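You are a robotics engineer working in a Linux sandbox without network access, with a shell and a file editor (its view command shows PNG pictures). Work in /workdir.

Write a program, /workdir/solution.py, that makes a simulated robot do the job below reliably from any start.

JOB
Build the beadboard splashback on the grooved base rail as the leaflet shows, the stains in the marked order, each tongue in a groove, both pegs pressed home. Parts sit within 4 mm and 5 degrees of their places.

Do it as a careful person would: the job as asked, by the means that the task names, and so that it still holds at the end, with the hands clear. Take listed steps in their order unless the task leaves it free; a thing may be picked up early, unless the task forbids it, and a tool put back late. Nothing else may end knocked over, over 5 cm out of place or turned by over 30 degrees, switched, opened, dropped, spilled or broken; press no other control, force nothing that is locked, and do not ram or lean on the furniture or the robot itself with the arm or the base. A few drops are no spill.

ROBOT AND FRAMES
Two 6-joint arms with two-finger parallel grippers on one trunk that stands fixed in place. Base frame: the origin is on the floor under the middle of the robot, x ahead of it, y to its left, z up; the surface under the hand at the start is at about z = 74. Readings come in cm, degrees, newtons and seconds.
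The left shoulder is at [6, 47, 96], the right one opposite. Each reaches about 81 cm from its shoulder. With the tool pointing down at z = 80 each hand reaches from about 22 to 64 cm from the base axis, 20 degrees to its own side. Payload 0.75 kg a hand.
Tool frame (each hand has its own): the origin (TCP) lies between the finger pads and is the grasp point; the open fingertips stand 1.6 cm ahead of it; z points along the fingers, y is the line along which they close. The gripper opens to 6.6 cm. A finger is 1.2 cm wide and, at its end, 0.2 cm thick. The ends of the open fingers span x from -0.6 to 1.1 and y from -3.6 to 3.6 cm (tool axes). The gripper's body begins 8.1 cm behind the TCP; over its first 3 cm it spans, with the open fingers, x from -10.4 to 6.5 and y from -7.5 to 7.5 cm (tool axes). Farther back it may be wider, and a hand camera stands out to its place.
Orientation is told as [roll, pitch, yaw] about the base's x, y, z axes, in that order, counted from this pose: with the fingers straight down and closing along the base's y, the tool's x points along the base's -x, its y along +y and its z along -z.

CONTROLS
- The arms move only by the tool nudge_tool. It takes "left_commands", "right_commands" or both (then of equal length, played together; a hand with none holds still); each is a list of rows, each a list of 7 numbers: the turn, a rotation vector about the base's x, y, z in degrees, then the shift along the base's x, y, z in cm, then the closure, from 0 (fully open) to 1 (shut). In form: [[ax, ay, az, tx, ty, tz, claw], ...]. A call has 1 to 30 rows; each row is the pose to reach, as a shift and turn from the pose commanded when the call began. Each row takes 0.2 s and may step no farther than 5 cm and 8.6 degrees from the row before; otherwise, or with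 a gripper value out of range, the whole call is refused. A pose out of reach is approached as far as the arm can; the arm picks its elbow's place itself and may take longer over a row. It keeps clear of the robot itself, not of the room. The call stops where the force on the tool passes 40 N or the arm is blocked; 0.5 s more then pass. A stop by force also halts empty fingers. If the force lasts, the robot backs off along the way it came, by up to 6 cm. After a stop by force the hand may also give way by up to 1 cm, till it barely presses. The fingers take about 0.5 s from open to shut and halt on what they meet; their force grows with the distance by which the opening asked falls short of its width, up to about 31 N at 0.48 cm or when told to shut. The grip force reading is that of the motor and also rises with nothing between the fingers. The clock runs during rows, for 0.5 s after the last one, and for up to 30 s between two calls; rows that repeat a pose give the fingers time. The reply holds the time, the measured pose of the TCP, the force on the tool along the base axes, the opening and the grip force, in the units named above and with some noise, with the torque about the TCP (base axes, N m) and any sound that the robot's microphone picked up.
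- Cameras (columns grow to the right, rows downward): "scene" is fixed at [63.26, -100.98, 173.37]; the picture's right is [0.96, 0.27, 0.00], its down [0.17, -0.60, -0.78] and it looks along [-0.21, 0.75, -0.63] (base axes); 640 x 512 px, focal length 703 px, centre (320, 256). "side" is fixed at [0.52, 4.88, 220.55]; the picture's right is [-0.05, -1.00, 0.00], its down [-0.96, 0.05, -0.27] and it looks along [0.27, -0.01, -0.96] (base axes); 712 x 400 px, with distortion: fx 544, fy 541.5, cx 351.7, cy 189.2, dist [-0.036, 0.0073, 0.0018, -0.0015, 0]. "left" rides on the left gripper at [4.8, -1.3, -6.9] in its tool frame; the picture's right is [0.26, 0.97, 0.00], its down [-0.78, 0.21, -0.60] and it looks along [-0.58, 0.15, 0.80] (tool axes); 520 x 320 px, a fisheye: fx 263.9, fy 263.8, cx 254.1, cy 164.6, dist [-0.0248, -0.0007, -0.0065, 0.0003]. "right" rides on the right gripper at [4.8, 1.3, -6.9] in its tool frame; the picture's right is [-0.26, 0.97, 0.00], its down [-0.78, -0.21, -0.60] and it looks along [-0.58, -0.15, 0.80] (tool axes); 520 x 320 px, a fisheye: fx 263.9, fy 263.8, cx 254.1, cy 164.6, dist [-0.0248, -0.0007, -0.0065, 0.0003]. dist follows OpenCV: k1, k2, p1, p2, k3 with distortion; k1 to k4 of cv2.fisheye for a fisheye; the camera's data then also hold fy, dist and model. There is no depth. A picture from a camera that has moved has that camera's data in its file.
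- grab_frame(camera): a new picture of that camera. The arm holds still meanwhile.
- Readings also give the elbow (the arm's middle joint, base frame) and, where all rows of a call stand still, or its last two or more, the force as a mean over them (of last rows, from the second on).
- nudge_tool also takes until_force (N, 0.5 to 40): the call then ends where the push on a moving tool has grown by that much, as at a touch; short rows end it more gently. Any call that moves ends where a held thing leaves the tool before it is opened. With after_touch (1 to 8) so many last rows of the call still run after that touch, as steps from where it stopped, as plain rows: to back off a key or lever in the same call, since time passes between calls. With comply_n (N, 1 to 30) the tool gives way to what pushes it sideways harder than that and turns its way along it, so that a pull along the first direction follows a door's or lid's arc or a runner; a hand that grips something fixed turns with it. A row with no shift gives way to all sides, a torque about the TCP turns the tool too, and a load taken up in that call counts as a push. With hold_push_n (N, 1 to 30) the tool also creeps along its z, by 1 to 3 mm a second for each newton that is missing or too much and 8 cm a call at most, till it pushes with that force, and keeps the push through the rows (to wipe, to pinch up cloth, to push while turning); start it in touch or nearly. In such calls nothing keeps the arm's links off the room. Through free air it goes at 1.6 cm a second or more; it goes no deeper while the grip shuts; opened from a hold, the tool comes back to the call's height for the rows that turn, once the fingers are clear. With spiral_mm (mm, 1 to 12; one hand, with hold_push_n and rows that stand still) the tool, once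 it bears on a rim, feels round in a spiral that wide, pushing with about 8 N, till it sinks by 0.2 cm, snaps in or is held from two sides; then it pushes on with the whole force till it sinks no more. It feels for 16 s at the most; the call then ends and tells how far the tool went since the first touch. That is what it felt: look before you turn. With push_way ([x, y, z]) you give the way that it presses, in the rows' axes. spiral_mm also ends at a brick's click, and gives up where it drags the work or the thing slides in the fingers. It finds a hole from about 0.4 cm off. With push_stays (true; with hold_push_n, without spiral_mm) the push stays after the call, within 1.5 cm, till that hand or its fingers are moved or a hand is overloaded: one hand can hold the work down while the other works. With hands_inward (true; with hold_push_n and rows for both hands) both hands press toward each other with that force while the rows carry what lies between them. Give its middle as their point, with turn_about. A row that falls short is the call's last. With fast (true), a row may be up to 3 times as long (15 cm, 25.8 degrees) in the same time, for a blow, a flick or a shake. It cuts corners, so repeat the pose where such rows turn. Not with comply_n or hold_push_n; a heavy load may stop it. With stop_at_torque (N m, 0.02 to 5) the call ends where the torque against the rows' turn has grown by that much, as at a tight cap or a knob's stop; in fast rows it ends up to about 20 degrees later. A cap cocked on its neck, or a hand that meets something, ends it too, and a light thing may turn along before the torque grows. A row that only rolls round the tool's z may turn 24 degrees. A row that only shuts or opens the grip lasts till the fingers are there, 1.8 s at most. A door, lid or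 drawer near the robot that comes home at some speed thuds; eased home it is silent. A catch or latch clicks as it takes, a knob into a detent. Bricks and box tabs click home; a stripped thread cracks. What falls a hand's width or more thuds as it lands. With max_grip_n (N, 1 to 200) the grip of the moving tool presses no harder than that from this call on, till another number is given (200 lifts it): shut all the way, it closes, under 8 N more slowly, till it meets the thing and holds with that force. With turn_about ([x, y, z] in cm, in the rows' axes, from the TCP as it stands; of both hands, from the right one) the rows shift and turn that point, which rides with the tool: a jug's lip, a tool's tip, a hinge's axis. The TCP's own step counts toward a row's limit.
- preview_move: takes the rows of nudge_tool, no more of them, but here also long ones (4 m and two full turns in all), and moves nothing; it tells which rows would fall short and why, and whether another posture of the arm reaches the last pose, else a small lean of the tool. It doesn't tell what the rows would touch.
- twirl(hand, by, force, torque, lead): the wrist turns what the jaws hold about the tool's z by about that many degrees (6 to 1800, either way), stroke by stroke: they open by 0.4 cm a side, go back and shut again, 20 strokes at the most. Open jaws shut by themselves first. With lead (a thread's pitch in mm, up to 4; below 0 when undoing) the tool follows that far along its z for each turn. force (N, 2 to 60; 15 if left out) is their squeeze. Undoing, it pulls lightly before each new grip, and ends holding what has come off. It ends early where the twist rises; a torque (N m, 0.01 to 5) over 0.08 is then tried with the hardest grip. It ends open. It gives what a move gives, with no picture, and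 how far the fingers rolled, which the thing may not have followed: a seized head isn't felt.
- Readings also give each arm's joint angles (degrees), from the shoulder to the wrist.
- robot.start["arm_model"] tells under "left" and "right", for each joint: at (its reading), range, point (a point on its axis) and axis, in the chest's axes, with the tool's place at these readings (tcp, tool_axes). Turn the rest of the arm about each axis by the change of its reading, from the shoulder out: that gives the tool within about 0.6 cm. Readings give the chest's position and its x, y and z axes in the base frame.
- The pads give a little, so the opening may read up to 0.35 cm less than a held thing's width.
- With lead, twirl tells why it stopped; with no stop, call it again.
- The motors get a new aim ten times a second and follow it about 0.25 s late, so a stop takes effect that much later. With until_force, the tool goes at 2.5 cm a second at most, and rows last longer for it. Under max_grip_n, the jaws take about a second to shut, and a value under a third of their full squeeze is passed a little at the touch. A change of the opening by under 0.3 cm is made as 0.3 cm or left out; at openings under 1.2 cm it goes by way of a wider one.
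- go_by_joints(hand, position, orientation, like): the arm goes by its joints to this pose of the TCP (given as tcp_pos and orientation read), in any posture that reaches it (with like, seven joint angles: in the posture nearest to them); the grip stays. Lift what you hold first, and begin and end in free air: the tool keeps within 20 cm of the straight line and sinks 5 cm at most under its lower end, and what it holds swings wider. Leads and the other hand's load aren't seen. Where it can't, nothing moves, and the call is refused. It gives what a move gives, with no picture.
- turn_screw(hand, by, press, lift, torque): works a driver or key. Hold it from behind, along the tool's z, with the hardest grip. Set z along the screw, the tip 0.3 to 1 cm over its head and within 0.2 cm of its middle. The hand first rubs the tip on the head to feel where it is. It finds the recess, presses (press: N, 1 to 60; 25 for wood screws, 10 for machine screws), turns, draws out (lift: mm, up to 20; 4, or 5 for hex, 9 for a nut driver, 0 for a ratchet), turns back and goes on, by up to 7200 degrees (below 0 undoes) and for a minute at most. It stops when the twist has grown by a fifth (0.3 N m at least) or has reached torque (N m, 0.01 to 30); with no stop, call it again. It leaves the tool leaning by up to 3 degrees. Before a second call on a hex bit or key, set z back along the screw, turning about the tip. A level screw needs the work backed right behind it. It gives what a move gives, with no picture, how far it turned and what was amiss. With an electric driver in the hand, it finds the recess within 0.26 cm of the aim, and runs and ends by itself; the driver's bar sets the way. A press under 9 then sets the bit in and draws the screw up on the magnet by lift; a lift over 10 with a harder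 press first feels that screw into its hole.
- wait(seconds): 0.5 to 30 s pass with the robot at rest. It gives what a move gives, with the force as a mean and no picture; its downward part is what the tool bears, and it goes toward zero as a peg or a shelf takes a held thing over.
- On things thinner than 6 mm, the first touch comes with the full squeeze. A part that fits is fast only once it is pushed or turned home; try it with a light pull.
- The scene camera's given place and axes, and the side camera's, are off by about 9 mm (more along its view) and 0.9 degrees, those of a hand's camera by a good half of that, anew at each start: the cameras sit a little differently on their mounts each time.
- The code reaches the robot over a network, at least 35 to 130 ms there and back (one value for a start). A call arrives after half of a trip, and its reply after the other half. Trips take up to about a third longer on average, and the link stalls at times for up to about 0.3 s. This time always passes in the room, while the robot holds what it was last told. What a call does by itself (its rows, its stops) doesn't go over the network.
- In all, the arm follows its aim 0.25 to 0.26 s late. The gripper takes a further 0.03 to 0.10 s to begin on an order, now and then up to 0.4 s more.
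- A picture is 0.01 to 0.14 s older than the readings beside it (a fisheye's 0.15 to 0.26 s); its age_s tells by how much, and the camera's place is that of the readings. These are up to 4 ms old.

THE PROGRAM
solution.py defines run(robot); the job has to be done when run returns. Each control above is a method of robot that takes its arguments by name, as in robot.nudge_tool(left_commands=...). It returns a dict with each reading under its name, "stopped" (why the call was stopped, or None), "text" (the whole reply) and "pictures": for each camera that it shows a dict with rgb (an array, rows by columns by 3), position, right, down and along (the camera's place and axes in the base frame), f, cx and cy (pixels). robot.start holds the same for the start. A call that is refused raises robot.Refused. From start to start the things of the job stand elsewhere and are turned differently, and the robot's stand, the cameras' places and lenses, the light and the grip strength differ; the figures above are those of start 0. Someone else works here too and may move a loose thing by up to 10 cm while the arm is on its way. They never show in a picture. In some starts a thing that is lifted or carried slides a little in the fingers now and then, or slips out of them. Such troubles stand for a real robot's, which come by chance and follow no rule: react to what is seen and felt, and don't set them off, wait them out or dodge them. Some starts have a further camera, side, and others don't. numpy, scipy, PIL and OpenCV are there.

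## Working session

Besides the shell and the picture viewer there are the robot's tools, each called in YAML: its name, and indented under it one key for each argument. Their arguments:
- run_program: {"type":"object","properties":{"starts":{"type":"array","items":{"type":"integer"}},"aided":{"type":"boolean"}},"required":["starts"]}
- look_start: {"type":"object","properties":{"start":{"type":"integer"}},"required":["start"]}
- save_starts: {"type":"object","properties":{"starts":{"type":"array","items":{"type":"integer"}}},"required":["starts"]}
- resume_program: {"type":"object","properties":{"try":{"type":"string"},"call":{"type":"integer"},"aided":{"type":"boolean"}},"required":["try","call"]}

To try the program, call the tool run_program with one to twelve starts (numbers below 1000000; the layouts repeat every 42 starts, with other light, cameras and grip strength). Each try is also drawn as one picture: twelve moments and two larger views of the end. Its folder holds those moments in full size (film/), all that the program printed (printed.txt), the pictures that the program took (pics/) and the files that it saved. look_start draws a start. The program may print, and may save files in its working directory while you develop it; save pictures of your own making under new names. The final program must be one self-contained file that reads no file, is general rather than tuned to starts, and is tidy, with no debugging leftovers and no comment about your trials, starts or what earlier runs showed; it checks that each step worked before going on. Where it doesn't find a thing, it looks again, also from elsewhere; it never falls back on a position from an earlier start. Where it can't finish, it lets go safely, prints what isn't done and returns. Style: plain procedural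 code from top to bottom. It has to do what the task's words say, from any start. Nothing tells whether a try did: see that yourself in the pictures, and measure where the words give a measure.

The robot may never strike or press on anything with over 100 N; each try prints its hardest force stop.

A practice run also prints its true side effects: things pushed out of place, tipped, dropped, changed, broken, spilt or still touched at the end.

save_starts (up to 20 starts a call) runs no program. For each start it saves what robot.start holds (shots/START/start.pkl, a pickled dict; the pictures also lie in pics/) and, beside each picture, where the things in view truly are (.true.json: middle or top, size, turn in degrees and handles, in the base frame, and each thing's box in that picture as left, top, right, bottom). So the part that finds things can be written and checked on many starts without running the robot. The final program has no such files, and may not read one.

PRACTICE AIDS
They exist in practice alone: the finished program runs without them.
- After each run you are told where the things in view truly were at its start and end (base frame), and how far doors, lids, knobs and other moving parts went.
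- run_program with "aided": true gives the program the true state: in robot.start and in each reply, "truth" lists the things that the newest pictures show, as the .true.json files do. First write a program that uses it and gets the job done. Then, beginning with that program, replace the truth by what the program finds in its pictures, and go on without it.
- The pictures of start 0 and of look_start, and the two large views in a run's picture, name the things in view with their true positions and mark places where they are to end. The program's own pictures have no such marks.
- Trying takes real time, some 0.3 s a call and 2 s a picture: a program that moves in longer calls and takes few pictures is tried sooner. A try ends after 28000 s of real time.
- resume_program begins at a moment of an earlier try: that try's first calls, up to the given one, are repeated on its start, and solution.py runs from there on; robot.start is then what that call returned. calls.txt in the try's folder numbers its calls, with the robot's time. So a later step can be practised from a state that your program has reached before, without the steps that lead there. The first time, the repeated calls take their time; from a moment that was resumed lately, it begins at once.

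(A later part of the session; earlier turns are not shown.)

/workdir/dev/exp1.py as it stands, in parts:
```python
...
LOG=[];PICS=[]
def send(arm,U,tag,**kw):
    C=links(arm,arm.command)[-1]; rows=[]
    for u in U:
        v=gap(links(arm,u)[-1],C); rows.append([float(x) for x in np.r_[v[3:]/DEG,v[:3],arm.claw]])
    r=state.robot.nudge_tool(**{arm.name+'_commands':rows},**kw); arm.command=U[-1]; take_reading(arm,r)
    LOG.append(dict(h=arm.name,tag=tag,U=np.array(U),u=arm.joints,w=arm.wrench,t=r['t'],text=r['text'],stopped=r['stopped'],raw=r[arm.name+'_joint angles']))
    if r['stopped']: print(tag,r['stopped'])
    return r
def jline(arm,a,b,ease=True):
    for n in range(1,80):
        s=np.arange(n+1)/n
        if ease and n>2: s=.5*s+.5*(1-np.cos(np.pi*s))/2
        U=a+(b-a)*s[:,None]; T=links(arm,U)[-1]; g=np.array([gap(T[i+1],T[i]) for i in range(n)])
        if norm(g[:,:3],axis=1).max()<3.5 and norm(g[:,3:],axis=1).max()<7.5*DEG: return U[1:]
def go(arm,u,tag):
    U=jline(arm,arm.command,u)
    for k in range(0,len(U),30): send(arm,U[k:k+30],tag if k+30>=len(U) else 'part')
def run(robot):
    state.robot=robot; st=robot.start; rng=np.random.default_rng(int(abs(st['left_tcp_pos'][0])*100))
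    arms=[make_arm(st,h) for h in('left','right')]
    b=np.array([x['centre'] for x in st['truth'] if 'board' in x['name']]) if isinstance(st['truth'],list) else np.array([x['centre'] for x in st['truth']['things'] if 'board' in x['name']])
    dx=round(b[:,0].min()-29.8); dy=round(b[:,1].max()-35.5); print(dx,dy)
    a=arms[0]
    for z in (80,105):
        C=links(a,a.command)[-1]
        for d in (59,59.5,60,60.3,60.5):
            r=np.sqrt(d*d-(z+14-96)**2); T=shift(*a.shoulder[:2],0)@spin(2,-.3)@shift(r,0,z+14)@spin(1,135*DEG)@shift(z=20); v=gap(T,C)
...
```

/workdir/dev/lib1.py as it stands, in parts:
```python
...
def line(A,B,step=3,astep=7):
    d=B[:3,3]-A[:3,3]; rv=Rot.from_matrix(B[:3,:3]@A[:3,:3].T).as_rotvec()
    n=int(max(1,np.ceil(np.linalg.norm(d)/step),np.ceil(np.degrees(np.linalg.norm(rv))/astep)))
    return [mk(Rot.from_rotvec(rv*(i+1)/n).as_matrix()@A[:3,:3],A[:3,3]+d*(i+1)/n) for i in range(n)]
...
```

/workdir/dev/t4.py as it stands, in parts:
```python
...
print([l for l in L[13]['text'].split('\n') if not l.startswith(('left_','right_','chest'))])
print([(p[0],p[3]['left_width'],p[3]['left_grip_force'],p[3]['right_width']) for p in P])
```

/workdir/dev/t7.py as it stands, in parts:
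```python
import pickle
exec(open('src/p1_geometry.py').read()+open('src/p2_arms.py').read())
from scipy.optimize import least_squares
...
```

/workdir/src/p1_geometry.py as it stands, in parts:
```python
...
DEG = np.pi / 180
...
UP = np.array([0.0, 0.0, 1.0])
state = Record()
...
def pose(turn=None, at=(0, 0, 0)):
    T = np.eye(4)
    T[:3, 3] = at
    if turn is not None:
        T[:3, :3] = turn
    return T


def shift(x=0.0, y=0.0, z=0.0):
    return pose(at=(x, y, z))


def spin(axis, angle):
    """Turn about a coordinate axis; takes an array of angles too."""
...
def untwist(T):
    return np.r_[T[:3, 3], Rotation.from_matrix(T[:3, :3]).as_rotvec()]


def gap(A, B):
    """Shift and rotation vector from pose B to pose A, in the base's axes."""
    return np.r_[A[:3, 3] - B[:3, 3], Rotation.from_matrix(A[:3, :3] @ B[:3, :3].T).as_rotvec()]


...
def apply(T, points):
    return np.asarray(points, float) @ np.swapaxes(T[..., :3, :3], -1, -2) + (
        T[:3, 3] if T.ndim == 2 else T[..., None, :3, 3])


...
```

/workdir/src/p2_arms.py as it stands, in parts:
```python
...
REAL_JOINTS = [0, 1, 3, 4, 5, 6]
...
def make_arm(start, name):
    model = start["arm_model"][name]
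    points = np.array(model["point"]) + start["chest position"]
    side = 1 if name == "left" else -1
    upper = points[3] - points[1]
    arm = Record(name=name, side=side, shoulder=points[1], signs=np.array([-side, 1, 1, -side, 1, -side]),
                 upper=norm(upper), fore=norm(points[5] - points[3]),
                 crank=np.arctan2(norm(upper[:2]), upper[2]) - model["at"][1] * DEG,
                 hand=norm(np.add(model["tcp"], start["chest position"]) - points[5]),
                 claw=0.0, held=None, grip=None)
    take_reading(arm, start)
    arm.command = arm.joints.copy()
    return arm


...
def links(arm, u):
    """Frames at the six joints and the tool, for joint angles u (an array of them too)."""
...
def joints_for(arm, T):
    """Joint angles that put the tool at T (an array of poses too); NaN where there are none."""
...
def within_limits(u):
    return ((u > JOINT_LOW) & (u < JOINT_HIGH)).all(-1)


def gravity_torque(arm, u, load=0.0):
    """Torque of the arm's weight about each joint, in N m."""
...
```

View /workdir/v/m.png

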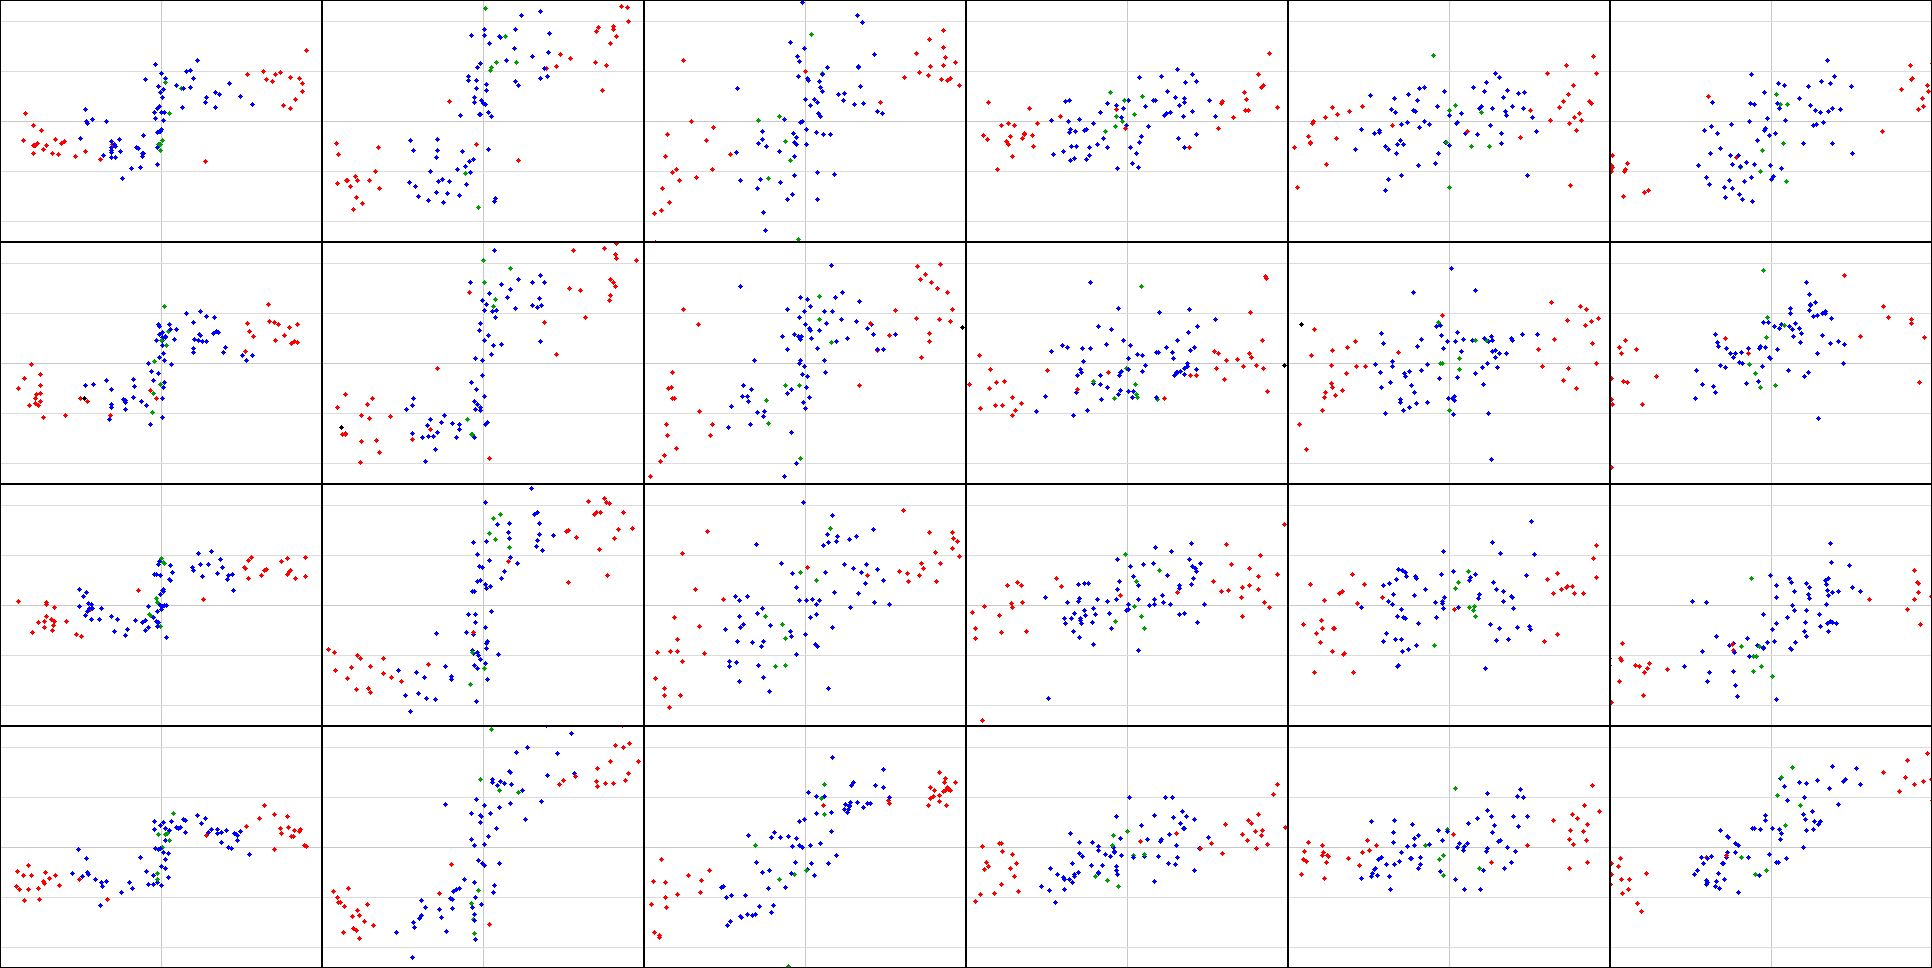

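```bash
cd /workdir; cat > dev/t8.py <<'E'
import pickle,re,json
exec(open('src/p1_geometry.py').read()+open('src/p2_arms.py').read())
np.set_printoptions(precision=3,suppress=True,linewidth=200)
st,P,L,_=pickle.load(open(f'runs/007_start1/data.pkl','rb'))
def parse(t):
    d={}
    for l in t.split('\n'):
        k,_,v=l.partition(': ')
        try: d[k]=json.loads(v)
        except: pass
    return d
R=[parse(r['text']) for r in L if r['h']=='left' and 'text' in r][3:90]
for k in('right_tcp_pos','right_orientation','right_joint angles','right_elbow','right_contact_force','right_width'):
    x=np.array([r[k] for r in R]); print(k,x.std(0),x[:4].tolist())
a=make_arm(st,'left')
# consistency of joints vs pose readings
e=[]
for r in R:
    u=np.array(r['left_joint angles'])[REAL_JOINTS]*DEG*a.signs; T=pose(Rotation.from_euler('xyz',r['left_orientation'],degrees=True).as_matrix()@np.diag([-1.,1,-1]),r['left_tcp_pos'])
    e.append(gap(T,links(a,u)[-1])*np.r_[1,1,1,57.3,57.3,57.3])
print(np.mean(e,0),np.std(e,0))
e=[]
for h,p,u,w,c in P:
    if h=='left':
        C=pose(np.array([p['right'],p['down'],p['along']]).T,p['position']); e.append(inv(links(a,u)[-1])@C)
print(np.array([untwist(inv(e[0])@x)*np.r_[1,1,1,57.3,57.3,57.3] for x in e]).std(0), repr(P[0][1]['right'].tolist()), P[0][1]['position'].tolist())
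E
python3 dev/t8.py
```

```text
right_tcp_pos [0.035 0.034 0.038] [[34.15, -41.0, 109.41], [34.13, -41.02, 109.38], [34.12, -41.02, 109.38], [34.12, -41.03, 109.37]]
right_orientation [0.048 0.047 0.   ] [[1.1, -9.6, 11.3], [1.1, -9.6, 11.3], [1.1, -9.6, 11.3], [1.1, -9.6, 11.3]]
right_joint angles [0.064 0.104 0.    0.033 0.    0.021 0.052] [[11.2, -19.5, 0.0, 104.1, 1.1, 85.8, -0.2], [11.2, -19.6, 0.0, 104.2, 1.1, 85.8, -0.2], [11.2, -19.6, 0.0, 104.2, 1.1, 85.8, -0.3], [11.2, -19.6, 0.0, 104.2, 1.1, 85.8, -0.3]]
right_elbow [0.043 0.008 0.033] [[1.7, -47.91, 126.31], [1.61, -47.87, 126.29], [1.61, -47.87, 126.29], [1.61, -47.87, 126.29]]
right_contact_force [1.058 0.521 0.621] [[4.1, 1.5, 1.3], [3.2, 1.4, 1.4], [3.5, 0.7, 1.5], [2.7, 0.4, 1.9]]
right_width 1.7763568394002505e-15 [6.61, 6.61, 6.61, 6.61]
[-0.004 -0.014 -0.002 -0.011 -0.02   0.039] [0.022 0.027 0.034 0.06  0.056 0.049]
[0.076 0.066 0.048 0.071 0.077 0.07 ] [-0.9905, 0.1352, 0.0264] [40.08, 11.58, 107.03]
```

```bash
cd /workdir; cat > dev/t9.py <<'E'
import pickle
exec(open('src/p1_geometry.py').read()+open('src/p2_arms.py').read())
np.set_printoptions(precision=2,suppress=True,linewidth=200)
OUT=pickle.load(open('dev/lag.pkl','rb')); ims=[]
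for prev in ('small','wait','big'):
  row=[]
  for j in range(6):
    im=np.full((320,320,3),255,np.uint8); cv2.line(im,(0,160),(320,160),(200,200,200)); cv2.line(im,(160,0),(160,320),(200,200,200)); cv2.line(im,(0,320),(320,0),(200,200,200))
    for k in(-1,1): cv2.line(im,(160+70*k,0),(160+70*k,320),(230,230,230))
    for n,(a,R,u,du,lag,g,tag) in enumerate(OUT):
        dc=du[1:]+np.diff(lag,axis=0)
        for i in range(2,len(R)):
            p=i-2 if tag[i-1]=='wait' else i-1
            if tag[i]=='small' and tag[i-1]==prev and abs(du[p,j])>.15 and u[i,2]>36*DEG and np.isfinite(dc[i-1,j]):
                s=np.sign(du[p,j]); cv2.circle(im,(int(160+70*s*dc[i-1,j]),int(160-70*s*du[i,j])),2,(0,0,255) if n<2 else (255,0,0),-1)
    row.append(cv2.copyMakeBorder(im,1,1,1,1,0))
  ims.append(np.hstack(row))
cv2.imwrite('v/m.png',np.vstack(ims))
for a,R,u,du,lag,g,tag in OUT[:2]:
    for i in np.where(tag=='wait')[0]: print(du[i]*np.sign(du[i-1]))
E
python3 dev/t9.py
```

```text
[-0.01  0.15  0.32  0.05  0.27  0.23]
[0.13 0.04 0.17 0.15 0.15 0.05]
[0.05 0.05 0.09 0.1  0.04 0.08]
[ 0.    0.11  0.11 -0.01  0.02 -0.1 ]
[ 0.01  0.01  0.03  0.06 -0.09  0.03]
[ 0.    0.02  0.04  0.03 -0.    0.1 ]
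[0.03 0.27 0.52 0.07 0.38 0.06]
[0.01 0.08 0.13 0.1  0.   0.06]
[0.03 0.   0.03 0.06 0.06 0.03]
[ 0.03  0.01  0.03  0.05 -0.05  0.14]
[ 0.02 -0.07  0.34 -0.06  0.34 -0.02]
[ 0.04  0.1   0.19  0.24 -0.06 -0.04]
[0.   0.06 0.13 0.01 0.06 0.09]
[0.05 0.06 0.09 0.09 0.04 0.03]
[ 0.04  0.07  0.09  0.27 -0.    0.08]
[0.   0.2  0.32 0.07 0.19 0.06]
```

View /workdir/v/m.png

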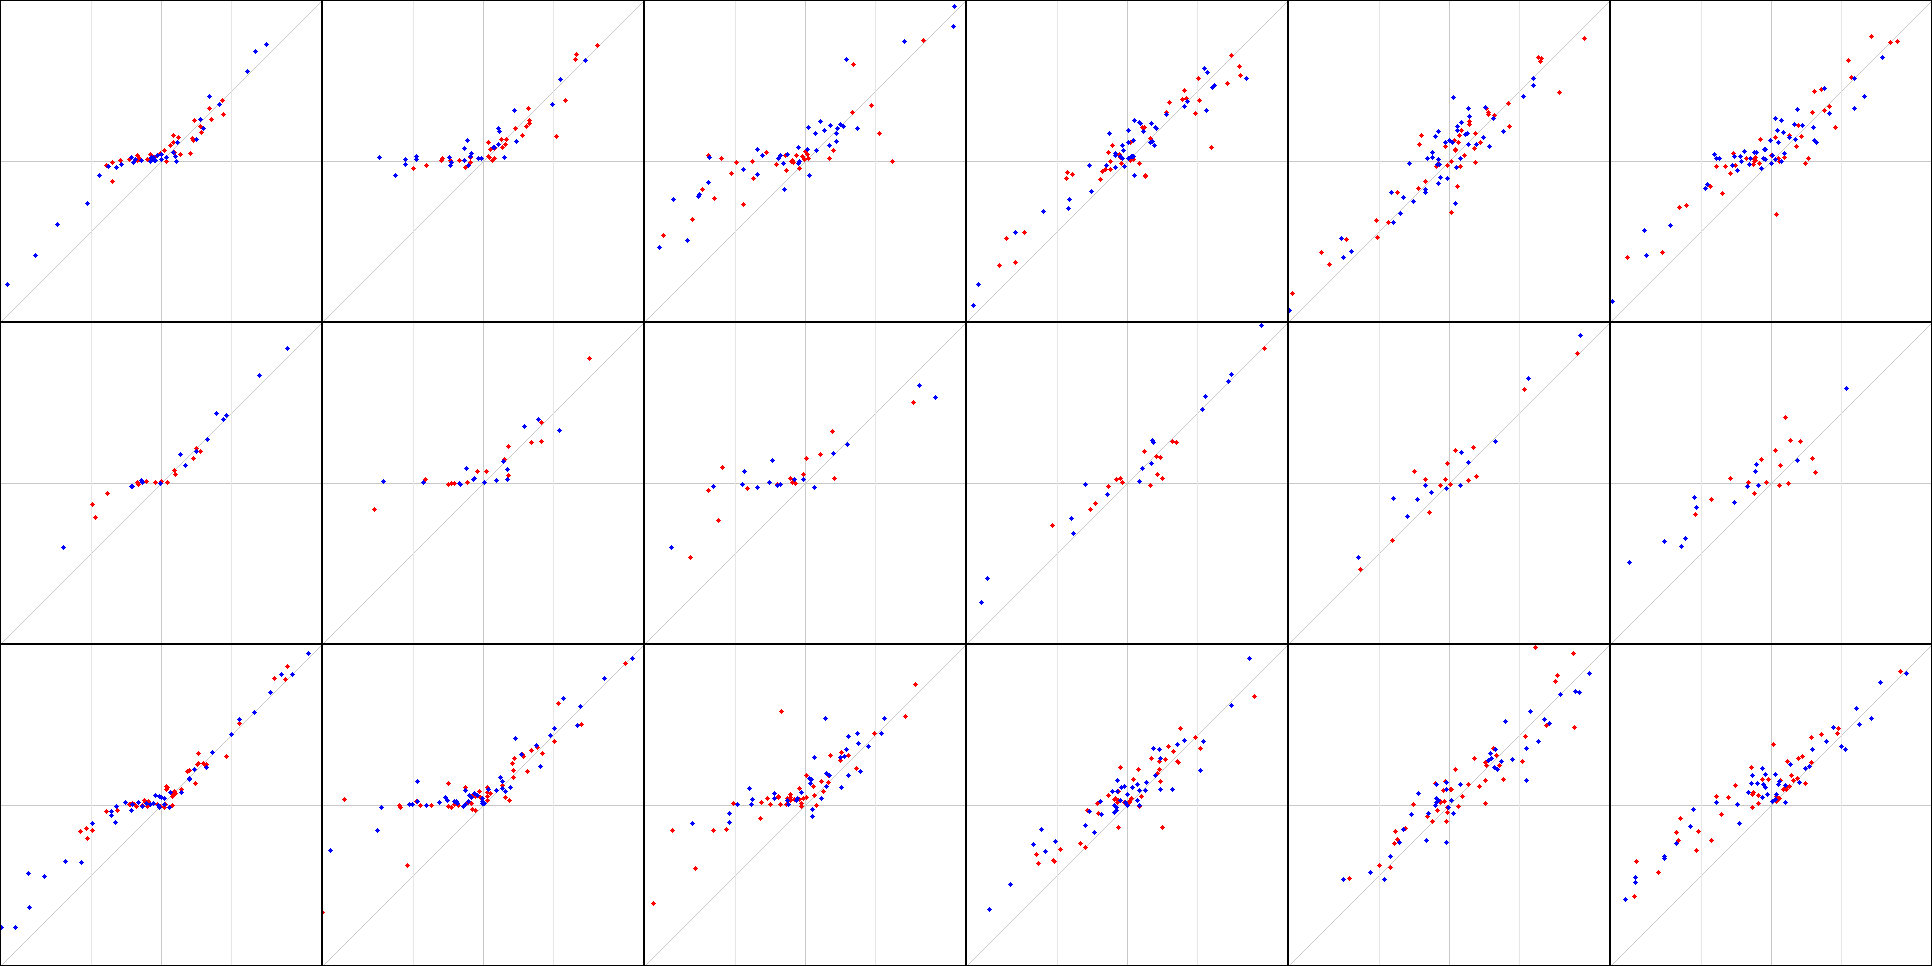

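```bash
cd /workdir; python3 - <<'E'
s=open('dev/exp1.py').read()
head=s[:s.index('def run(robot):')]
body='''
SAG=np.array([0,-.15,-.17,-.55,-.45,0])*DEG
def band(a,u):
    g=gravity_torque(a,u); f=np.array([.25,.2,.45,.12,.12,.28])*DEG+np.array([0,.075,0,0,0,0])*DEG*abs(g); return np.stack([SAG*g-f,SAG*g+f],-2)
def step(a,U,tag,hold):
    u0=a.joints.copy(); d=U[-1]-u0; B=band(a,U)+a.trim; s=(d>0).astype(int); j=np.arange(6)
    lag=np.where(abs(d)>.04*DEG,B[:,s,j],a.command-u0); C=U+lag
    C=np.r_[C,np.repeat(C[-1:],hold,0)]
    for k in range(0,len(C),30): send(a,C[k:k+30],tag)
    obs=a.command-a.joints-band(a,a.joints); mv=a.joints-u0
    a.trim[1]=np.where(mv>.1*DEG,obs[1],np.maximum(a.trim[1],obs[1])); a.trim[0]=np.where(mv<-.1*DEG,obs[0],np.minimum(a.trim[0],obs[0]))
def run(robot):
    state.robot=robot; st=robot.start; rng=np.random.default_rng(int(abs(st['left_tcp_pos'][0])*100))
    arms=[make_arm(st,h) for h in('left','right')]; RES=[]
    for a in arms:
        a.command=a.joints+band(a,a.joints).mean(0); a.trim=np.zeros((2,6))
    park=np.array([0,-20,105,0,85,0])*DEG
    for a in arms: go(a,park+np.r_[-a.side*.2,0,0,0,0,0],'big')
    for a in arms:
        for i in range(12):
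            while True:
                at=np.array([rng.uniform(42,56),a.side*rng.uniform(-2,25),rng.uniform(99,102)])
                T=shift(*at)@spin(0,-a.side*rng.uniform(0,40)*DEG)@spin(1,np.pi)@spin(2,-a.side*np.pi/2*(1 if i<6 else -1)); u=joints_for(a,T)
                if within_limits(u) and u[2]>34*DEG: break
            hold=(0,2,5)[i%3]; a.trim[:]=0; E=[]
            P=T[:3,3]-14*UP; Pl=apply(inv(T),P)
            def er(T): X=links(a,a.joints)[-1]; return np.r_[apply(X,Pl)-apply(T,Pl),gap(X,T)[3:]/DEG,(a.joints-joints_for(a,T))/DEG]
            step(a,jline(a,a.joints,u),'big',hold); E.append(er(T))
            for k in range(3): step(a,u[None],'fix',hold); E.append(er(T))
            for k in (1,2):
                T2=shift(z=-.7*k)@T; u2=joints_for(a,T2); step(a,(a.joints+u2)/2*np.ones((1,1))*[[1],[0]]+u2*[[0],[1]],'down',hold); E.append(er(T2))
            RES.append((a.name,hold,u,np.array(E)))
        go(a,park+np.r_[-a.side*.2,0,0,0,0,0],'big')
    pickle.dump((st,RES,LOG),open('data.pkl','wb'))
'''
open('dev/exp2.py','w').write(head+body)
E
cat src/p1_geometry.py src/p2_arms.py dev/exp2.py > solution.py
```

```text
(no output)
```

run_program:
  starts: [3,4]
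  aided: true

```text
start 3: the program ran to its end; ended at 239 s after 150 calls; force stops 0; side effects: none; picture: runs/008_start3/film.png
truly, at the start (base frame, cm): bare pine board middle [46.6, 33.1, 82.5], turned -90.0 degrees; honey pine board middle [29.8, -35.5, 82.5], turned -90.0 degrees; bare pine board middle [52.2, -35.5, 82.5], turned -90.0 degrees; honey pine board middle [29.8, 35.5, 82.5], turned -90.0 degrees; walnut pine board middle [41.0, 35.5, 82.5], turned -90.0 degrees; walnut pine board middle [46.6, -37.9, 82.5], turned -90.0 degrees; honey pine board middle [35.4, -37.9, 82.5], turned -90.0 degrees; bare pine board middle [35.4, 33.1, 82.5], turned -90.0 degrees; honey pine board middle [52.2, 35.5, 82.5], turned -90.0 degrees; bare pine board middle [41.0, -35.5, 82.5], turned -90.0 degrees; tongued post middle [28.9, 17.2, 75.3], turned 169.0 degrees; grooved post middle [28.5, -18.0, 75.3], turned 6.0 degrees; cap rail middle [36.9, 0.2, 75.1], turned -88.0 degrees; locking peg middle [43.7, -3.7, 74.8], turned 0.0 degrees; locking peg middle [56.9, 4.5, 74.8], turned -141.0 degrees
truly, at the end (base frame, cm): bare pine board middle [46.6, 33.1, 82.5], turned -90.0 degrees; honey pine board middle [29.8, -35.5, 82.5], turned -90.0 degrees; bare pine board middle [52.2, -35.5, 82.5], turned -90.0 degrees; honey pine board middle [29.8, 35.5, 82.5], turned -90.0 degrees; walnut pine board middle [41.0, 35.5, 82.5], turned -90.0 degrees; walnut pine board middle [46.6, -37.9, 82.5], turned -90.0 degrees; honey pine board middle [35.4, -37.9, 82.5], turned -90.0 degrees; bare pine board middle [35.4, 33.1, 82.5], turned -90.0 degrees; honey pine board middle [52.2, 35.5, 82.5], turned -90.0 degrees; bare pine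 board middle [41.0, -35.5, 82.5], turned -90.0 degrees; tongued post middle [28.9, 17.2, 75.3], turned 169.0 degrees; grooved post middle [28.5, -18.0, 75.3], turned 6.0 degrees; cap rail middle [36.9, 0.2, 75.1], turned -88.0 degrees; locking peg middle [43.7, -3.7, 74.8], turned 0.0 degrees; locking peg middle [56.9, 4.5, 74.8], turned -141.0 degrees

start 4: the program ran to its end; ended at 247 s after 150 calls; force stops 0; side effects: none; picture: runs/008_start4/film.png
truly, at the start (base frame, cm): bare pine board middle [46.6, 28.1, 82.5], turned -90.0 degrees; honey pine board middle [29.8, -40.5, 82.5], turned -90.0 degrees; bare pine board middle [52.2, -40.5, 82.5], turned -90.0 degrees; honey pine board middle [29.8, 30.5, 82.5], turned -90.0 degrees; walnut pine board middle [41.0, 30.5, 82.5], turned -90.0 degrees; walnut pine board middle [46.6, -42.9, 82.5], turned -90.0 degrees; honey pine board middle [35.4, -42.9, 82.5], turned -90.0 degrees; bare pine board middle [35.4, 28.1, 82.5], turned -90.0 degrees; honey pine board middle [52.2, 30.5, 82.5], turned -90.0 degrees; bare pine board middle [41.0, -40.5, 82.5], turned -90.0 degrees; tongued post middle [30.3, 13.6, 75.3], turned -176.0 degrees; grooved post middle [27.2, -24.3, 75.3], turned 3.0 degrees; cap rail middle [37.5, -6.0, 75.1], turned -90.0 degrees; locking peg middle [43.6, 1.1, 74.8], turned -54.0 degrees; locking peg middle [32.3, -3.0, 74.8], turned 46.0 degrees; leaflet middle [72.2, 6.1, 87.3], turned -104.0 degrees
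truly, at the end (base frame, cm): bare pine board middle [46.6, 28.1, 82.5], turned -90.0 degrees; honey pine board middle [29.8, -40.5, 82.5], turned -90.0 degrees; bare pine board middle [52.2, -40.5, 82.5], turned -90.0 degrees; honey pine board middle [29.8, 30.5, 82.5], turned -90.0 degrees; walnut pine board middle [41.0, 30.5, 82.5], turned -90.0 degrees; walnut pine board middle [46.6, -42.9, 82.5], turned -90.0 degrees; honey pine board middle [35.4, -42.9, 82.5], turned -90.0 degrees; bare pine board middle [35.4, 28.1, 82.5], turned -90.0 degrees; honey pine board middle [52.2, 30.5, 82.5], turned -90.0 degrees; bare pine board middle [41.0, -40.5, 82.5], turned -90.0 degrees; tongued post middle [30.3, 13.6, 75.3], turned -176.0 degrees; grooved post middle [27.2, -24.3, 75.3], turned 3.0 degrees; cap rail middle [37.5, -6.0, 75.1], turned -90.0 degrees; locking peg middle [43.6, 1.1, 74.8], turned -54.0 degrees; locking peg middle [32.3, -3.0, 74.8], turned 46.0 degrees
```

```bash
cd /workdir; python3 - <<'E'
import pickle,numpy as np
np.set_printoptions(precision=2,suppress=True,linewidth=200)
R=sum([pickle.load(open(f'runs/008_start{s}/data.pkl','rb'))[1] for s in(3,4)],[])
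for h in(0,2,5):
    E=np.array([r[3] for r in R if r[1]==h]); print('hold',h); print(np.sqrt((E**2).mean(0)))
print([r[3] for r in R if r[1]==5][0]); print([r[3] for r in R if r[1]==5][1])
E
```

```text
hold 0
[[0.13 0.17 0.23 0.23 0.22 0.22 0.18 0.23 0.46 0.23 0.38 0.23]
 [0.09 0.13 0.15 0.27 0.16 0.24 0.11 0.17 0.31 0.26 0.27 0.23]
 [0.13 0.07 0.15 0.18 0.22 0.25 0.09 0.23 0.49 0.14 0.37 0.23]
 [0.23 0.13 0.18 0.24 0.31 0.24 0.1  0.25 0.42 0.16 0.36 0.23]
 [0.2  0.11 0.21 0.15 0.31 0.19 0.11 0.18 0.49 0.17 0.35 0.22]
 [0.07 0.09 0.18 0.18 0.15 0.15 0.09 0.15 0.26 0.18 0.21 0.21]]
hold 2
[[0.13 0.1  0.22 0.24 0.22 0.18 0.14 0.29 0.62 0.29 0.41 0.26]
 [0.14 0.16 0.13 0.24 0.2  0.15 0.1  0.22 0.41 0.22 0.24 0.24]
 [0.17 0.09 0.2  0.15 0.34 0.15 0.09 0.18 0.35 0.19 0.31 0.16]
 [0.18 0.16 0.19 0.29 0.35 0.18 0.07 0.15 0.26 0.18 0.26 0.2 ]
 [0.14 0.11 0.14 0.22 0.24 0.2  0.09 0.15 0.34 0.15 0.36 0.18]
 [0.11 0.08 0.16 0.16 0.23 0.22 0.06 0.2  0.26 0.15 0.33 0.23]]
hold 5
[[0.13 0.14 0.18 0.14 0.22 0.16 0.13 0.25 0.35 0.14 0.22 0.18]
 [0.09 0.08 0.17 0.16 0.26 0.18 0.09 0.19 0.23 0.19 0.2  0.15]
 [0.17 0.1  0.26 0.22 0.38 0.15 0.1  0.29 0.36 0.17 0.28 0.19]
 [0.19 0.13 0.2  0.22 0.3  0.15 0.09 0.21 0.51 0.13 0.19 0.18]
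 [0.16 0.09 0.17 0.14 0.26 0.2  0.09 0.19 0.27 0.13 0.13 0.21]
 [0.1  0.11 0.18 0.19 0.2  0.21 0.06 0.25 0.43 0.14 0.32 0.21]]
[[-0.15 -0.03 -0.16  0.2   0.3   0.2  -0.13  0.25 -0.07 -0.02  0.18 -0.33]
 [-0.09  0.06  0.01 -0.09  0.11  0.29  0.09 -0.17  0.24 -0.14 -0.03 -0.19]
 [ 0.3  -0.   -0.18  0.11 -0.19 -0.    0.07  0.41 -0.28  0.2  -0.22  0.06]
 [-0.01 -0.01 -0.13 -0.08  0.11 -0.    0.08  0.06  0.16 -0.13 -0.18  0.09]
 [ 0.03  0.01  0.08  0.01 -0.09 -0.1  -0.01 -0.05 -0.09  0.06  0.07  0.08]
 [ 0.12 -0.05  0.11 -0.1  -0.3  -0.1  -0.04 -0.11 -0.04  0.1  -0.14  0.05]]
[[-0.11  0.03 -0.18  0.08  0.45  0.08  0.06  0.29 -0.11 -0.1   0.23 -0.1 ]
 [ 0.02 -0.01 -0.07 -0.12  0.   -0.01  0.08  0.02  0.14 -0.16 -0.15  0.2 ]
 [-0.02 -0.03  0.12  0.07 -0.18 -0.02 -0.16 -0.18  0.01  0.19 -0.03 -0.18]
 [-0.06 -0.09 -0.23  0.18  0.18 -0.09 -0.18  0.34 -0.12  0.09 -0.03 -0.1 ]
 [ 0.07  0.12 -0.07 -0.12  0.    0.1   0.25 -0.03  0.22 -0.18 -0.14  0.28]
 [ 0.07  0.07 -0.01 -0.01  0.    0.1   0.13  0.02 -0.01 -0.02  0.    0.04]]
```

```bash
cd /workdir; cat > dev/t9.py <<'E'
import pickle
exec(open('src/p1_geometry.py').read()+open('src/p2_arms.py').read())
np.set_printoptions(precision=2,suppress=True,linewidth=200,sign=' ',floatmode='fixed')
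st,RES,L=pickle.load(open('runs/008_start3/data.pkl','rb')); a=make_arm(st,'left'); R=[r for r in L if r['h']=='left']
n=0
for p,r in zip(R,R[1:]):
    if r['tag']=='fix' and len(r['U'])in(6,3):
        g=gap(links(a,r['U'][-1])[-1],links(a,p['U'][-1])[-1])
        print(len(r['U']),'dT',g[:3],g[3:]/DEG,'dc',(r['U'][-1]-p['U'][-1])/DEG,'du',(r['u']-p['u'])/DEG,'raw',(np.array(r['raw'])-p['raw'])[REAL_JOINTS]*a.signs)
E
python3 dev/t9.py
```

```text
3 dT [-0.05  0.63  1.07] [-0.30 -0.23  0.62] dc [ 0.50 -1.61  0.90 -0.02  0.24 -0.32] du [ 0.17 -0.19  0.49  0.02  0.23 -0.51] raw [ 0.20 -0.20  0.60 -0.00  0.20 -0.40]
3 dT [-0.17 -0.44  0.57] [-0.58 -1.07 -1.06] dc [-0.39 -0.11 -0.63 -0.22 -0.03  0.88] du [ 0.00 -0.07 -0.08 -0.30  0.13  0.19] raw [-0.00  0.00 -0.20 -0.30  0.20  0.10]
3 dT [ 0.07 -0.03  0.10] [ 0.05 -0.41  0.02] dc [-0.07 -0.04 -0.13  0.26 -0.17  0.01] du [ 0.01 -0.11 -0.11 -0.04 -0.12  0.39] raw [-0.00 -0.20  0.00 -0.00 -0.20  0.40]
6 dT [ 0.26  0.30  0.16] [-0.22 -0.36 -0.06] dc [ 0.50 -0.25  0.07  0.02 -0.24  0.56] du [ 0.22 -0.43  0.31 -0.12 -0.21  0.13] raw [ 0.20 -0.30  0.20 -0.10 -0.10  0.20]
6 dT [ 0.27 -0.51 -0.73] [ 0.50  0.43 -0.56] dc [-0.37  1.59 -0.97  0.14  0.03  0.19] du [-0.03  0.58 -0.51  0.34 -0.19  0.26] raw [-0.00  0.50 -0.50  0.30 -0.20  0.20]
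6 dT [-0.48  0.20  0.72] [-0.45 -0.24  0.36] dc [-0.07 -1.42  0.73 -0.20  0.22 -0.43] du [ 0.01 -0.35  0.43 -0.33  0.04  0.02] raw [-0.00 -0.30  0.40 -0.20  0.00 -0.00]
3 dT [-0.16 -0.01  1.17] [-0.96 -1.08  0.04] dc [-0.01 -1.38 -0.02 -0.24 -0.03 -0.04] du [-0.01  0.03 -0.11 -0.09  0.03  0.09] raw [-0.00  0.00  0.00 -0.10  0.00 -0.00]
3 dT [-0.23  0.16 -0.31] [ 0.27  0.40  0.15] dc [-0.00 -0.25  0.92  0.04 -0.21 -0.13] du [-0.01 -0.42  0.37 -0.10 -0.18 -0.30] raw [-0.00 -0.40  0.30 -0.10 -0.20 -0.20]
3 dT [ 0.35 -0.15 -0.70] [ 0.55  0.45 -0.75] dc [ 0.01  1.40 -0.84  0.15  0.21  0.74] du [ 0.00 -0.03  0.03 -0.04 -0.10  0.20] raw [-0.00  0.00  0.00 -0.00  0.00  0.10]
6 dT [-0.21 -0.27  0.16] [ 0.05 -0.51 -0.53] dc [-0.50 -0.29  0.11  0.24 -0.23  0.10] du [ 0.02 -0.27  0.25 -0.06 -0.38  0.30] raw [-0.00 -0.20  0.20 -0.00 -0.40  0.30]
6 dT [ 0.18 -0.14  0.57] [-0.19 -0.29  0.29] dc [-0.08 -0.02 -1.01  0.16  0.47 -0.66] du [-0.23 -0.20 -0.13  0.35  0.12 -0.38] raw [-0.20 -0.20 -0.10  0.30  0.10 -0.30]
6 dT [ 0.34  0.21 -1.33] [ 0.52  1.39  0.14] dc [ 0.52  1.64 -0.01 -0.30  0.03  0.46] du [-0.02  0.52 -0.13 -0.09 -0.00  0.07] raw [-0.00  0.50 -0.10 -0.10  0.00 -0.00]
3 dT [ 0.35  0.27  0.20] [-0.27 -0.22 -0.10] dc [ 0.50  0.04 -0.37 -0.25  0.19  0.56] du [ 0.01  0.50 -1.25 -0.10  0.56 -0.04] raw [-0.00  0.40 -1.20 -0.10  0.50 -0.00]
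3 dT [-0.21  0.28  1.01] [-0.66 -0.59  0.08] dc [ 0.11 -1.68  1.27 -0.14 -0.43  0.17] du [ 0.18 -0.32  1.18 -0.28 -0.55  0.41] raw [ 0.20 -0.30  1.20 -0.30 -0.50  0.40]
3 dT [-0.23 -0.20  0.29] [ 0.23 -0.39  0.08] dc [-0.49 -0.14 -0.38  0.63  0.18 -0.60] du [-0.03 -0.02 -0.60  0.45  0.71 -0.22] raw [-0.00  0.00 -0.60  0.40  0.70 -0.10]
6 dT [-0.04 -0.52  0.52] [-0.44 -0.78 -0.59] dc [-0.50  0.04 -0.90 -0.09  0.01  0.10] du [-0.31 -0.08 -0.11 -0.08 -0.09  0.11] raw [-0.30 -0.10 -0.20 -0.10  0.00 -0.00]
6 dT [ 0.37  0.21 -1.28] [ 0.62  1.29  0.35] dc [ 0.38  1.45 -0.12 -0.00  0.10 -0.01] du [ 0.02  0.07 -0.02  0.01 -0.08  0.13] raw [-0.00  0.10  0.00 -0.00  0.00  0.20]
6 dT [ 0.06  0.14  0.01] [ 0.02  0.41  0.67] dc [ 0.17  0.04 -0.10 -0.01  0.19 -0.65] du [ 0.20  0.24 -0.30 -0.06  0.44 -0.01] raw [ 0.20  0.20 -0.20 -0.00  0.30 -0.00]
3 dT [ 0.38  0.23  0.18] [-0.18  0.17  0.37] dc [ 0.50  0.28 -0.78 -0.24  0.50 -0.09] du [ 0.19  0.69 -1.50 -0.03  0.99 -0.18] raw [ 0.20  0.70 -1.40 -0.00  0.90 -0.20]
3 dT [-0.28  0.27  1.02] [-0.80 -0.82 -0.30] dc [ 0.04 -1.91  1.68 -0.20 -0.74  0.65] du [ 0.03 -0.46  0.99 -0.13 -0.70  0.05] raw [-0.00 -0.50  1.00 -0.10 -0.70 -0.00]
3 dT [ 0.23 -0.24 -0.96] [ 0.51  0.58 -0.12] dc [ 0.01  1.51 -0.97 -0.06  0.26  0.04] du [-0.02  0.00 -0.18 -0.06  0.09  0.11] raw [-0.00  0.00 -0.20 -0.20  0.10  0.10]
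6 dT [-0.13 -0.49  0.74] [-0.49 -0.68 -0.64] dc [-0.50 -0.22 -0.90 -0.09  0.33 -0.01] du [-0.15 -0.51 -0.05 -0.01  0.20  0.03] raw [-0.20 -0.50  0.00 -0.00  0.10 -0.00]
6 dT [ 0.30  0.21 -1.50] [ 0.74  1.90  0.80] dc [ 0.39  1.66  0.00 -0.08  0.13 -0.55] du [-0.02  0.46 -0.14 -0.06  0.28 -0.27] raw [-0.00  0.50 -0.10 -0.10  0.30 -0.20]
6 dT [-0.28  0.22  0.74] [-0.31 -0.88 -0.31] dc [ 0.07 -1.37  0.85 -0.02 -0.16  0.55] du [ 0.01 -0.02  0.01  0.00  0.01  0.00] raw [-0.00 -0.10  0.00 -0.00  0.00 -0.00]
```

```bash
cd /workdir; python3 - <<'E'
s=open('dev/exp2.py').read()
head=s[:s.index('def run(robot):')]
body='''
def run(robot):
    state.robot=robot; st=robot.start; np.set_printoptions(precision=1,suppress=True,linewidth=220,sign=' ',floatmode='fixed')
    a=make_arm(st,'left'); a.command=a.joints+band(a,a.joints).mean(0); a.trim=np.zeros((2,6))
    T=shift(50,20,100)@spin(0,-20*DEG)@spin(1,np.pi)@spin(2,-np.pi/2); u=joints_for(a,T); print(u/DEG)
    go(a,u,'big'); OUT=[]
    def seq(name,ds,hold=0):
        r0=np.array(LOG[-1]['raw']); o=[]
        for d in ds:
            send(a,np.repeat((a.command+d)[None],hold+1,0),name); o.append((np.array(LOG[-1]['raw'])-r0)[REAL_JOINTS]*a.signs)
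        OUT.append((name,np.array(o).T))
    e=np.eye(6)*DEG
    seq('zero',[0*e[0]]*8)
    seq('J5',[.1*e[4]]*14+[-.1*e[4]]*14)
    seq('J4',[.1*e[3]]*14+[-.1*e[3]]*14)
    seq('J3',[.15*e[2]]*14+[-.15*e[2]]*14)
    seq('J2',[.2*e[1]]*14+[-.2*e[1]]*14)
    seq('J1',[.1*e[0]]*14+[-.1*e[0]]*14)
    seq('J2 back and forth inside band',[.5*e[1],.4*e[1]]+[-.4*e[1],.4*e[1]]*5)
    seq('J5 back and forth',[-1*e[4],1*e[4]]*6)
    pickle.dump(OUT,open('data.pkl','wb'))
'''
open('dev/exp3.py','w').write(head+body)
E
cat src/p1_geometry.py src/p2_arms.py dev/exp3.py > solution.py
```

```text
(no output)
```

run_program:
  starts: [3]
  aided: true

```text
start 3: the program ran to its end; ended at 141 s after 173 calls; force stops 0; side effects: none; picture: runs/009_start3/film.png
truly, at the start (base frame, cm): bare pine board middle [46.6, 33.1, 82.5], turned -90.0 degrees; honey pine board middle [29.8, -35.5, 82.5], turned -90.0 degrees; bare pine board middle [52.2, -35.5, 82.5], turned -90.0 degrees; honey pine board middle [29.8, 35.5, 82.5], turned -90.0 degrees; walnut pine board middle [41.0, 35.5, 82.5], turned -90.0 degrees; walnut pine board middle [46.6, -37.9, 82.5], turned -90.0 degrees; honey pine board middle [35.4, -37.9, 82.5], turned -90.0 degrees; bare pine board middle [35.4, 33.1, 82.5], turned -90.0 degrees; honey pine board middle [52.2, 35.5, 82.5], turned -90.0 degrees; bare pine board middle [41.0, -35.5, 82.5], turned -90.0 degrees; tongued post middle [28.9, 17.2, 75.3], turned 169.0 degrees; grooved post middle [28.5, -18.0, 75.3], turned 6.0 degrees; cap rail middle [36.9, 0.2, 75.1], turned -88.0 degrees; locking peg middle [43.7, -3.7, 74.8], turned 0.0 degrees; locking peg middle [56.9, 4.5, 74.8], turned -141.0 degrees
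truly, at the end (base frame, cm): bare pine board middle [46.6, 33.1, 82.5], turned -90.0 degrees; honey pine board middle [29.8, -35.5, 82.5], turned -90.0 degrees; bare pine board middle [52.2, -35.5, 82.5], turned -90.0 degrees; honey pine board middle [29.8, 35.5, 82.5], turned -90.0 degrees; walnut pine board middle [41.0, 35.5, 82.5], turned -90.0 degrees; walnut pine board middle [46.6, -37.9, 82.5], turned -90.0 degrees; honey pine board middle [35.4, -37.9, 82.5], turned -90.0 degrees; bare pine board middle [35.4, 33.1, 82.5], turned -90.0 degrees; honey pine board middle [52.2, 35.5, 82.5], turned -90.0 degrees; bare pine board middle [41.0, -35.5, 82.5], turned -90.0 degrees; tongued post middle [28.9, 17.2, 75.3], turned 169.0 degrees; grooved post middle [28.5, -18.0, 75.3], turned 6.0 degrees; cap rail middle [36.9, 0.2, 75.1], turned -88.0 degrees; locking peg middle [43.7, -3.7, 74.8], turned 0.0 degrees; locking peg middle [56.9, 4.5, 74.8], turned -141.0 degrees; leaflet middle [74.9, 7.3, 87.3], turned -81.0 degrees
[ -24.6   25.8   67.3  -18.5   78.8 -112.3]
```

```bash
cd /workdir; python3 - <<'E'
import pickle,numpy as np
np.set_printoptions(linewidth=220)
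for n,o in pickle.load(open('runs/009_start3/data.pkl','rb')): print(n); print((o*10).round().astype(int))
E
```

```text
zero
[[ 0  0  1  1  1  1  1  1]
 [ 0  0  0  1  1  1  1  1]
 [ 0  0 -1 -1 -1 -1 -2 -2]
 [ 0  0  0  0  0  0  0  0]
 [ 0  0  0  0  0 -1 -1 -1]
 [ 0  0  0  0  0  0  0  0]]
J5
[[ 0  0  0  0  0  0  0  0  0  0  0  0  0  0  0  0  0  0  0  0  0  0  0  0  0  0  0  0]
 [ 0  0  0  0  0  0  0  2  2  2  2  2  2  2  2  2  2  2  2  3  3  3  3  3  3  3  3  3]
 [ 0  0  0  0  0  0  0 -4 -5 -5 -5 -5 -5 -5 -5 -5 -5 -5 -5 -5 -5 -5 -5 -5 -5 -5 -5 -5]
 [ 0  0  0  0 -1 -1 -1  1  2  2  2  2  1  1  1  1  1  1  1  1  1  1  1  1  1  1  1  1]
 [ 0  0 -1 -1  6  6  6 12 12 12 12 12 13 14 14 14 14 11 10 10 10 10  7  7  7  4  4  4]
 [ 0  0  0  0 -3 -3 -3 -3 -3 -3 -3 -3 -3 -3 -3 -3 -3 -3 -3 -3 -3 -3 -3 -3 -4 -4 -4 -4]]
J4
[[ 0  0  0  0  0  0  0  0  0  0  0  0  0  0  0  0  0  0  0  0  0  0  0  0  0  0  0  0]
 [ 0  0  0  0  0  0  0  0  0  0  0  0  0  0  0  0  0  0  0  0  0  0  0  0  0  0  0  0]
 [ 0  0  0  0  0  0  0  0  0  0  1  1  1  1  1  1  1  1  1  1  1  1  1  1  1  1  1  1]
 [ 0  0  3  3  3  3  5  5  5  8  8  8 10 10 10 10 10 10 10 10 10  4  4  4  4  4  4  0]
 [ 0  0  0 -1 -1 -1 -1 -1 -1 -2 -2 -2 -3 -3 -3 -3 -3 -3 -3 -5 -5 -3 -2 -2 -2 -2 -1 -3]
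 [ 0  0  0  0  0  0  0  0  0  0  0  0  0  0  0  0  1  1  0  1  1  0  0  1  1  1  1  0]]
J3
[[ 0  0  0  0  0  0  0  0  0  0  0  0  0  0  0  0  0  0  0  0  0  0  0  0  0  0  0  0]
 [ 0  0  0  0  0  0  0  0  0  0  0  0  0  0  0  0  0  0  0  0  0  1  1  1  1  1  1  1]
 [ 1  2  7  7  7  7  8 11 13 15 17 17 18 18 18 18 18 17 17 17 14 13 11 10  7  6  4  3]
 [-1 -1 -1 -2 -2  0  0  0 -1 -2  0  0  0  0  0  0  0  0  0  0  0 -1 -1 -1 -1 -1 -1 -1]
 [-3 -1 -4 -2 -2 -2 -2 -4 -4 -4  0 -1 -1 -1 -2  0  3 -2 -2 -1  2  0  2  1  3  1  2  1]
 [ 0  0  0  0  1  1  1  1  1  1  1  1  1  1  1  1  1  1  1  0  0  0  0  1  1  1  1  1]]
J2
[[ 0  0  0  0  0  0  0  0  0  0  0  0  0  0  0  0  0  0  0  0  0  0  0  0  0  0  0  0]
 [ 0  0  0  4  5  6 10 10 14 14 15 19 20 24 26 26 26 26 25 25 25 21 19 17 14 14 14 10]
 [ 0  0 -1 -1 -1 -1 -1 -1 -1 -1 -1 -1 -1 -1 -2 -2 -2 -2 -2 -2 -3 -3 -2 -2 -2 -2 -2 -2]
 [ 0  0  0  0  1  1  0 -1  0  1  1 -1 -1  0  0  0  0  0  0  0  0  1  1  1  1  1  1  1]
 [-3 -1 -1 -2  0 -4 -1 -3 -1 -1 -3 -2 -2  0  2 -1  1  0  0  1  3 -2 -2 -2 -2 -1  2  0]
 [ 0  0  0  0  0  0  0  0  0  0  0 -1 -1  0 -1  0  0  0  0  0  0 -1 -1 -1 -1 -1 -1 -1]]
J1
[[ 0  0  0  0  2  4  4  6  6  8  9  9 11 11 12 12 12 12 12 12 11 10  9  8  6  5  5  4]
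 [ 0  0  0  0 -1 -1 -1 -1 -1 -1 -1 -2 -2 -2 -2 -2 -2 -3 -3 -3 -3 -3 -3 -4 -4 -4 -4 -4]
 [ 0 -1 -1 -1 -1 -1 -1 -1 -1 -1 -1 -1 -1 -1 -1 -1 -1  0  0  0  0  0  0  0  0  0  0  0]
 [ 0  0  0  0  0  0  0  0  0  0  0  0  0  0  0  0  0  0  0  0  0  0  0  0  0  0  0  0]
 [ 0  1  1  1  1  1  1  0  0  0 -3 -3 -3 -3 -3 -4 -4 -4 -4 -2 -2 -2 -2 -2 -1 -1 -1 -1]
 [ 0  0  0  0  0  0  0  0  0  0  0  0  0  0  0  0  0  0  0  0  0  0  0  0  0  0  0  0]]
J2 back and forth inside band
[[-1 -1 -1 -2 -2 -2 -2 -2 -2 -2 -2 -2]
 [ 0  0  0  0  0  0  0  0  0  0  0  0]
 [ 0  2  2  2  0  0  0  0  0  0  0  0]
 [ 0  0  0  0 -1 -2 -2  0  0  0  0  0]
 [-1 -6 -2 -6  0 -3 -3  0  1 -3  1 -3]
 [ 0  0  0  0  0  0  0  0  0  0  0  0]]
J5 back and forth
[[ 0  0  0  0  0  0  0  0  0  0  0  0]
 [ 0  0  0  0  0  0  1  1  1  1  1  1]
 [ 0  0  0  0  0  0  0  1  0  1  1  1]
 [ 0 -1 -2  0  0 -2 -1  0  0 -1 -1  0]
 [-7 -2 -3  0 -5  4 -3 -1 -6  0 -8  1]
 [ 0  0  0 -1  0  0  0  0  0  0  0  0]]
```

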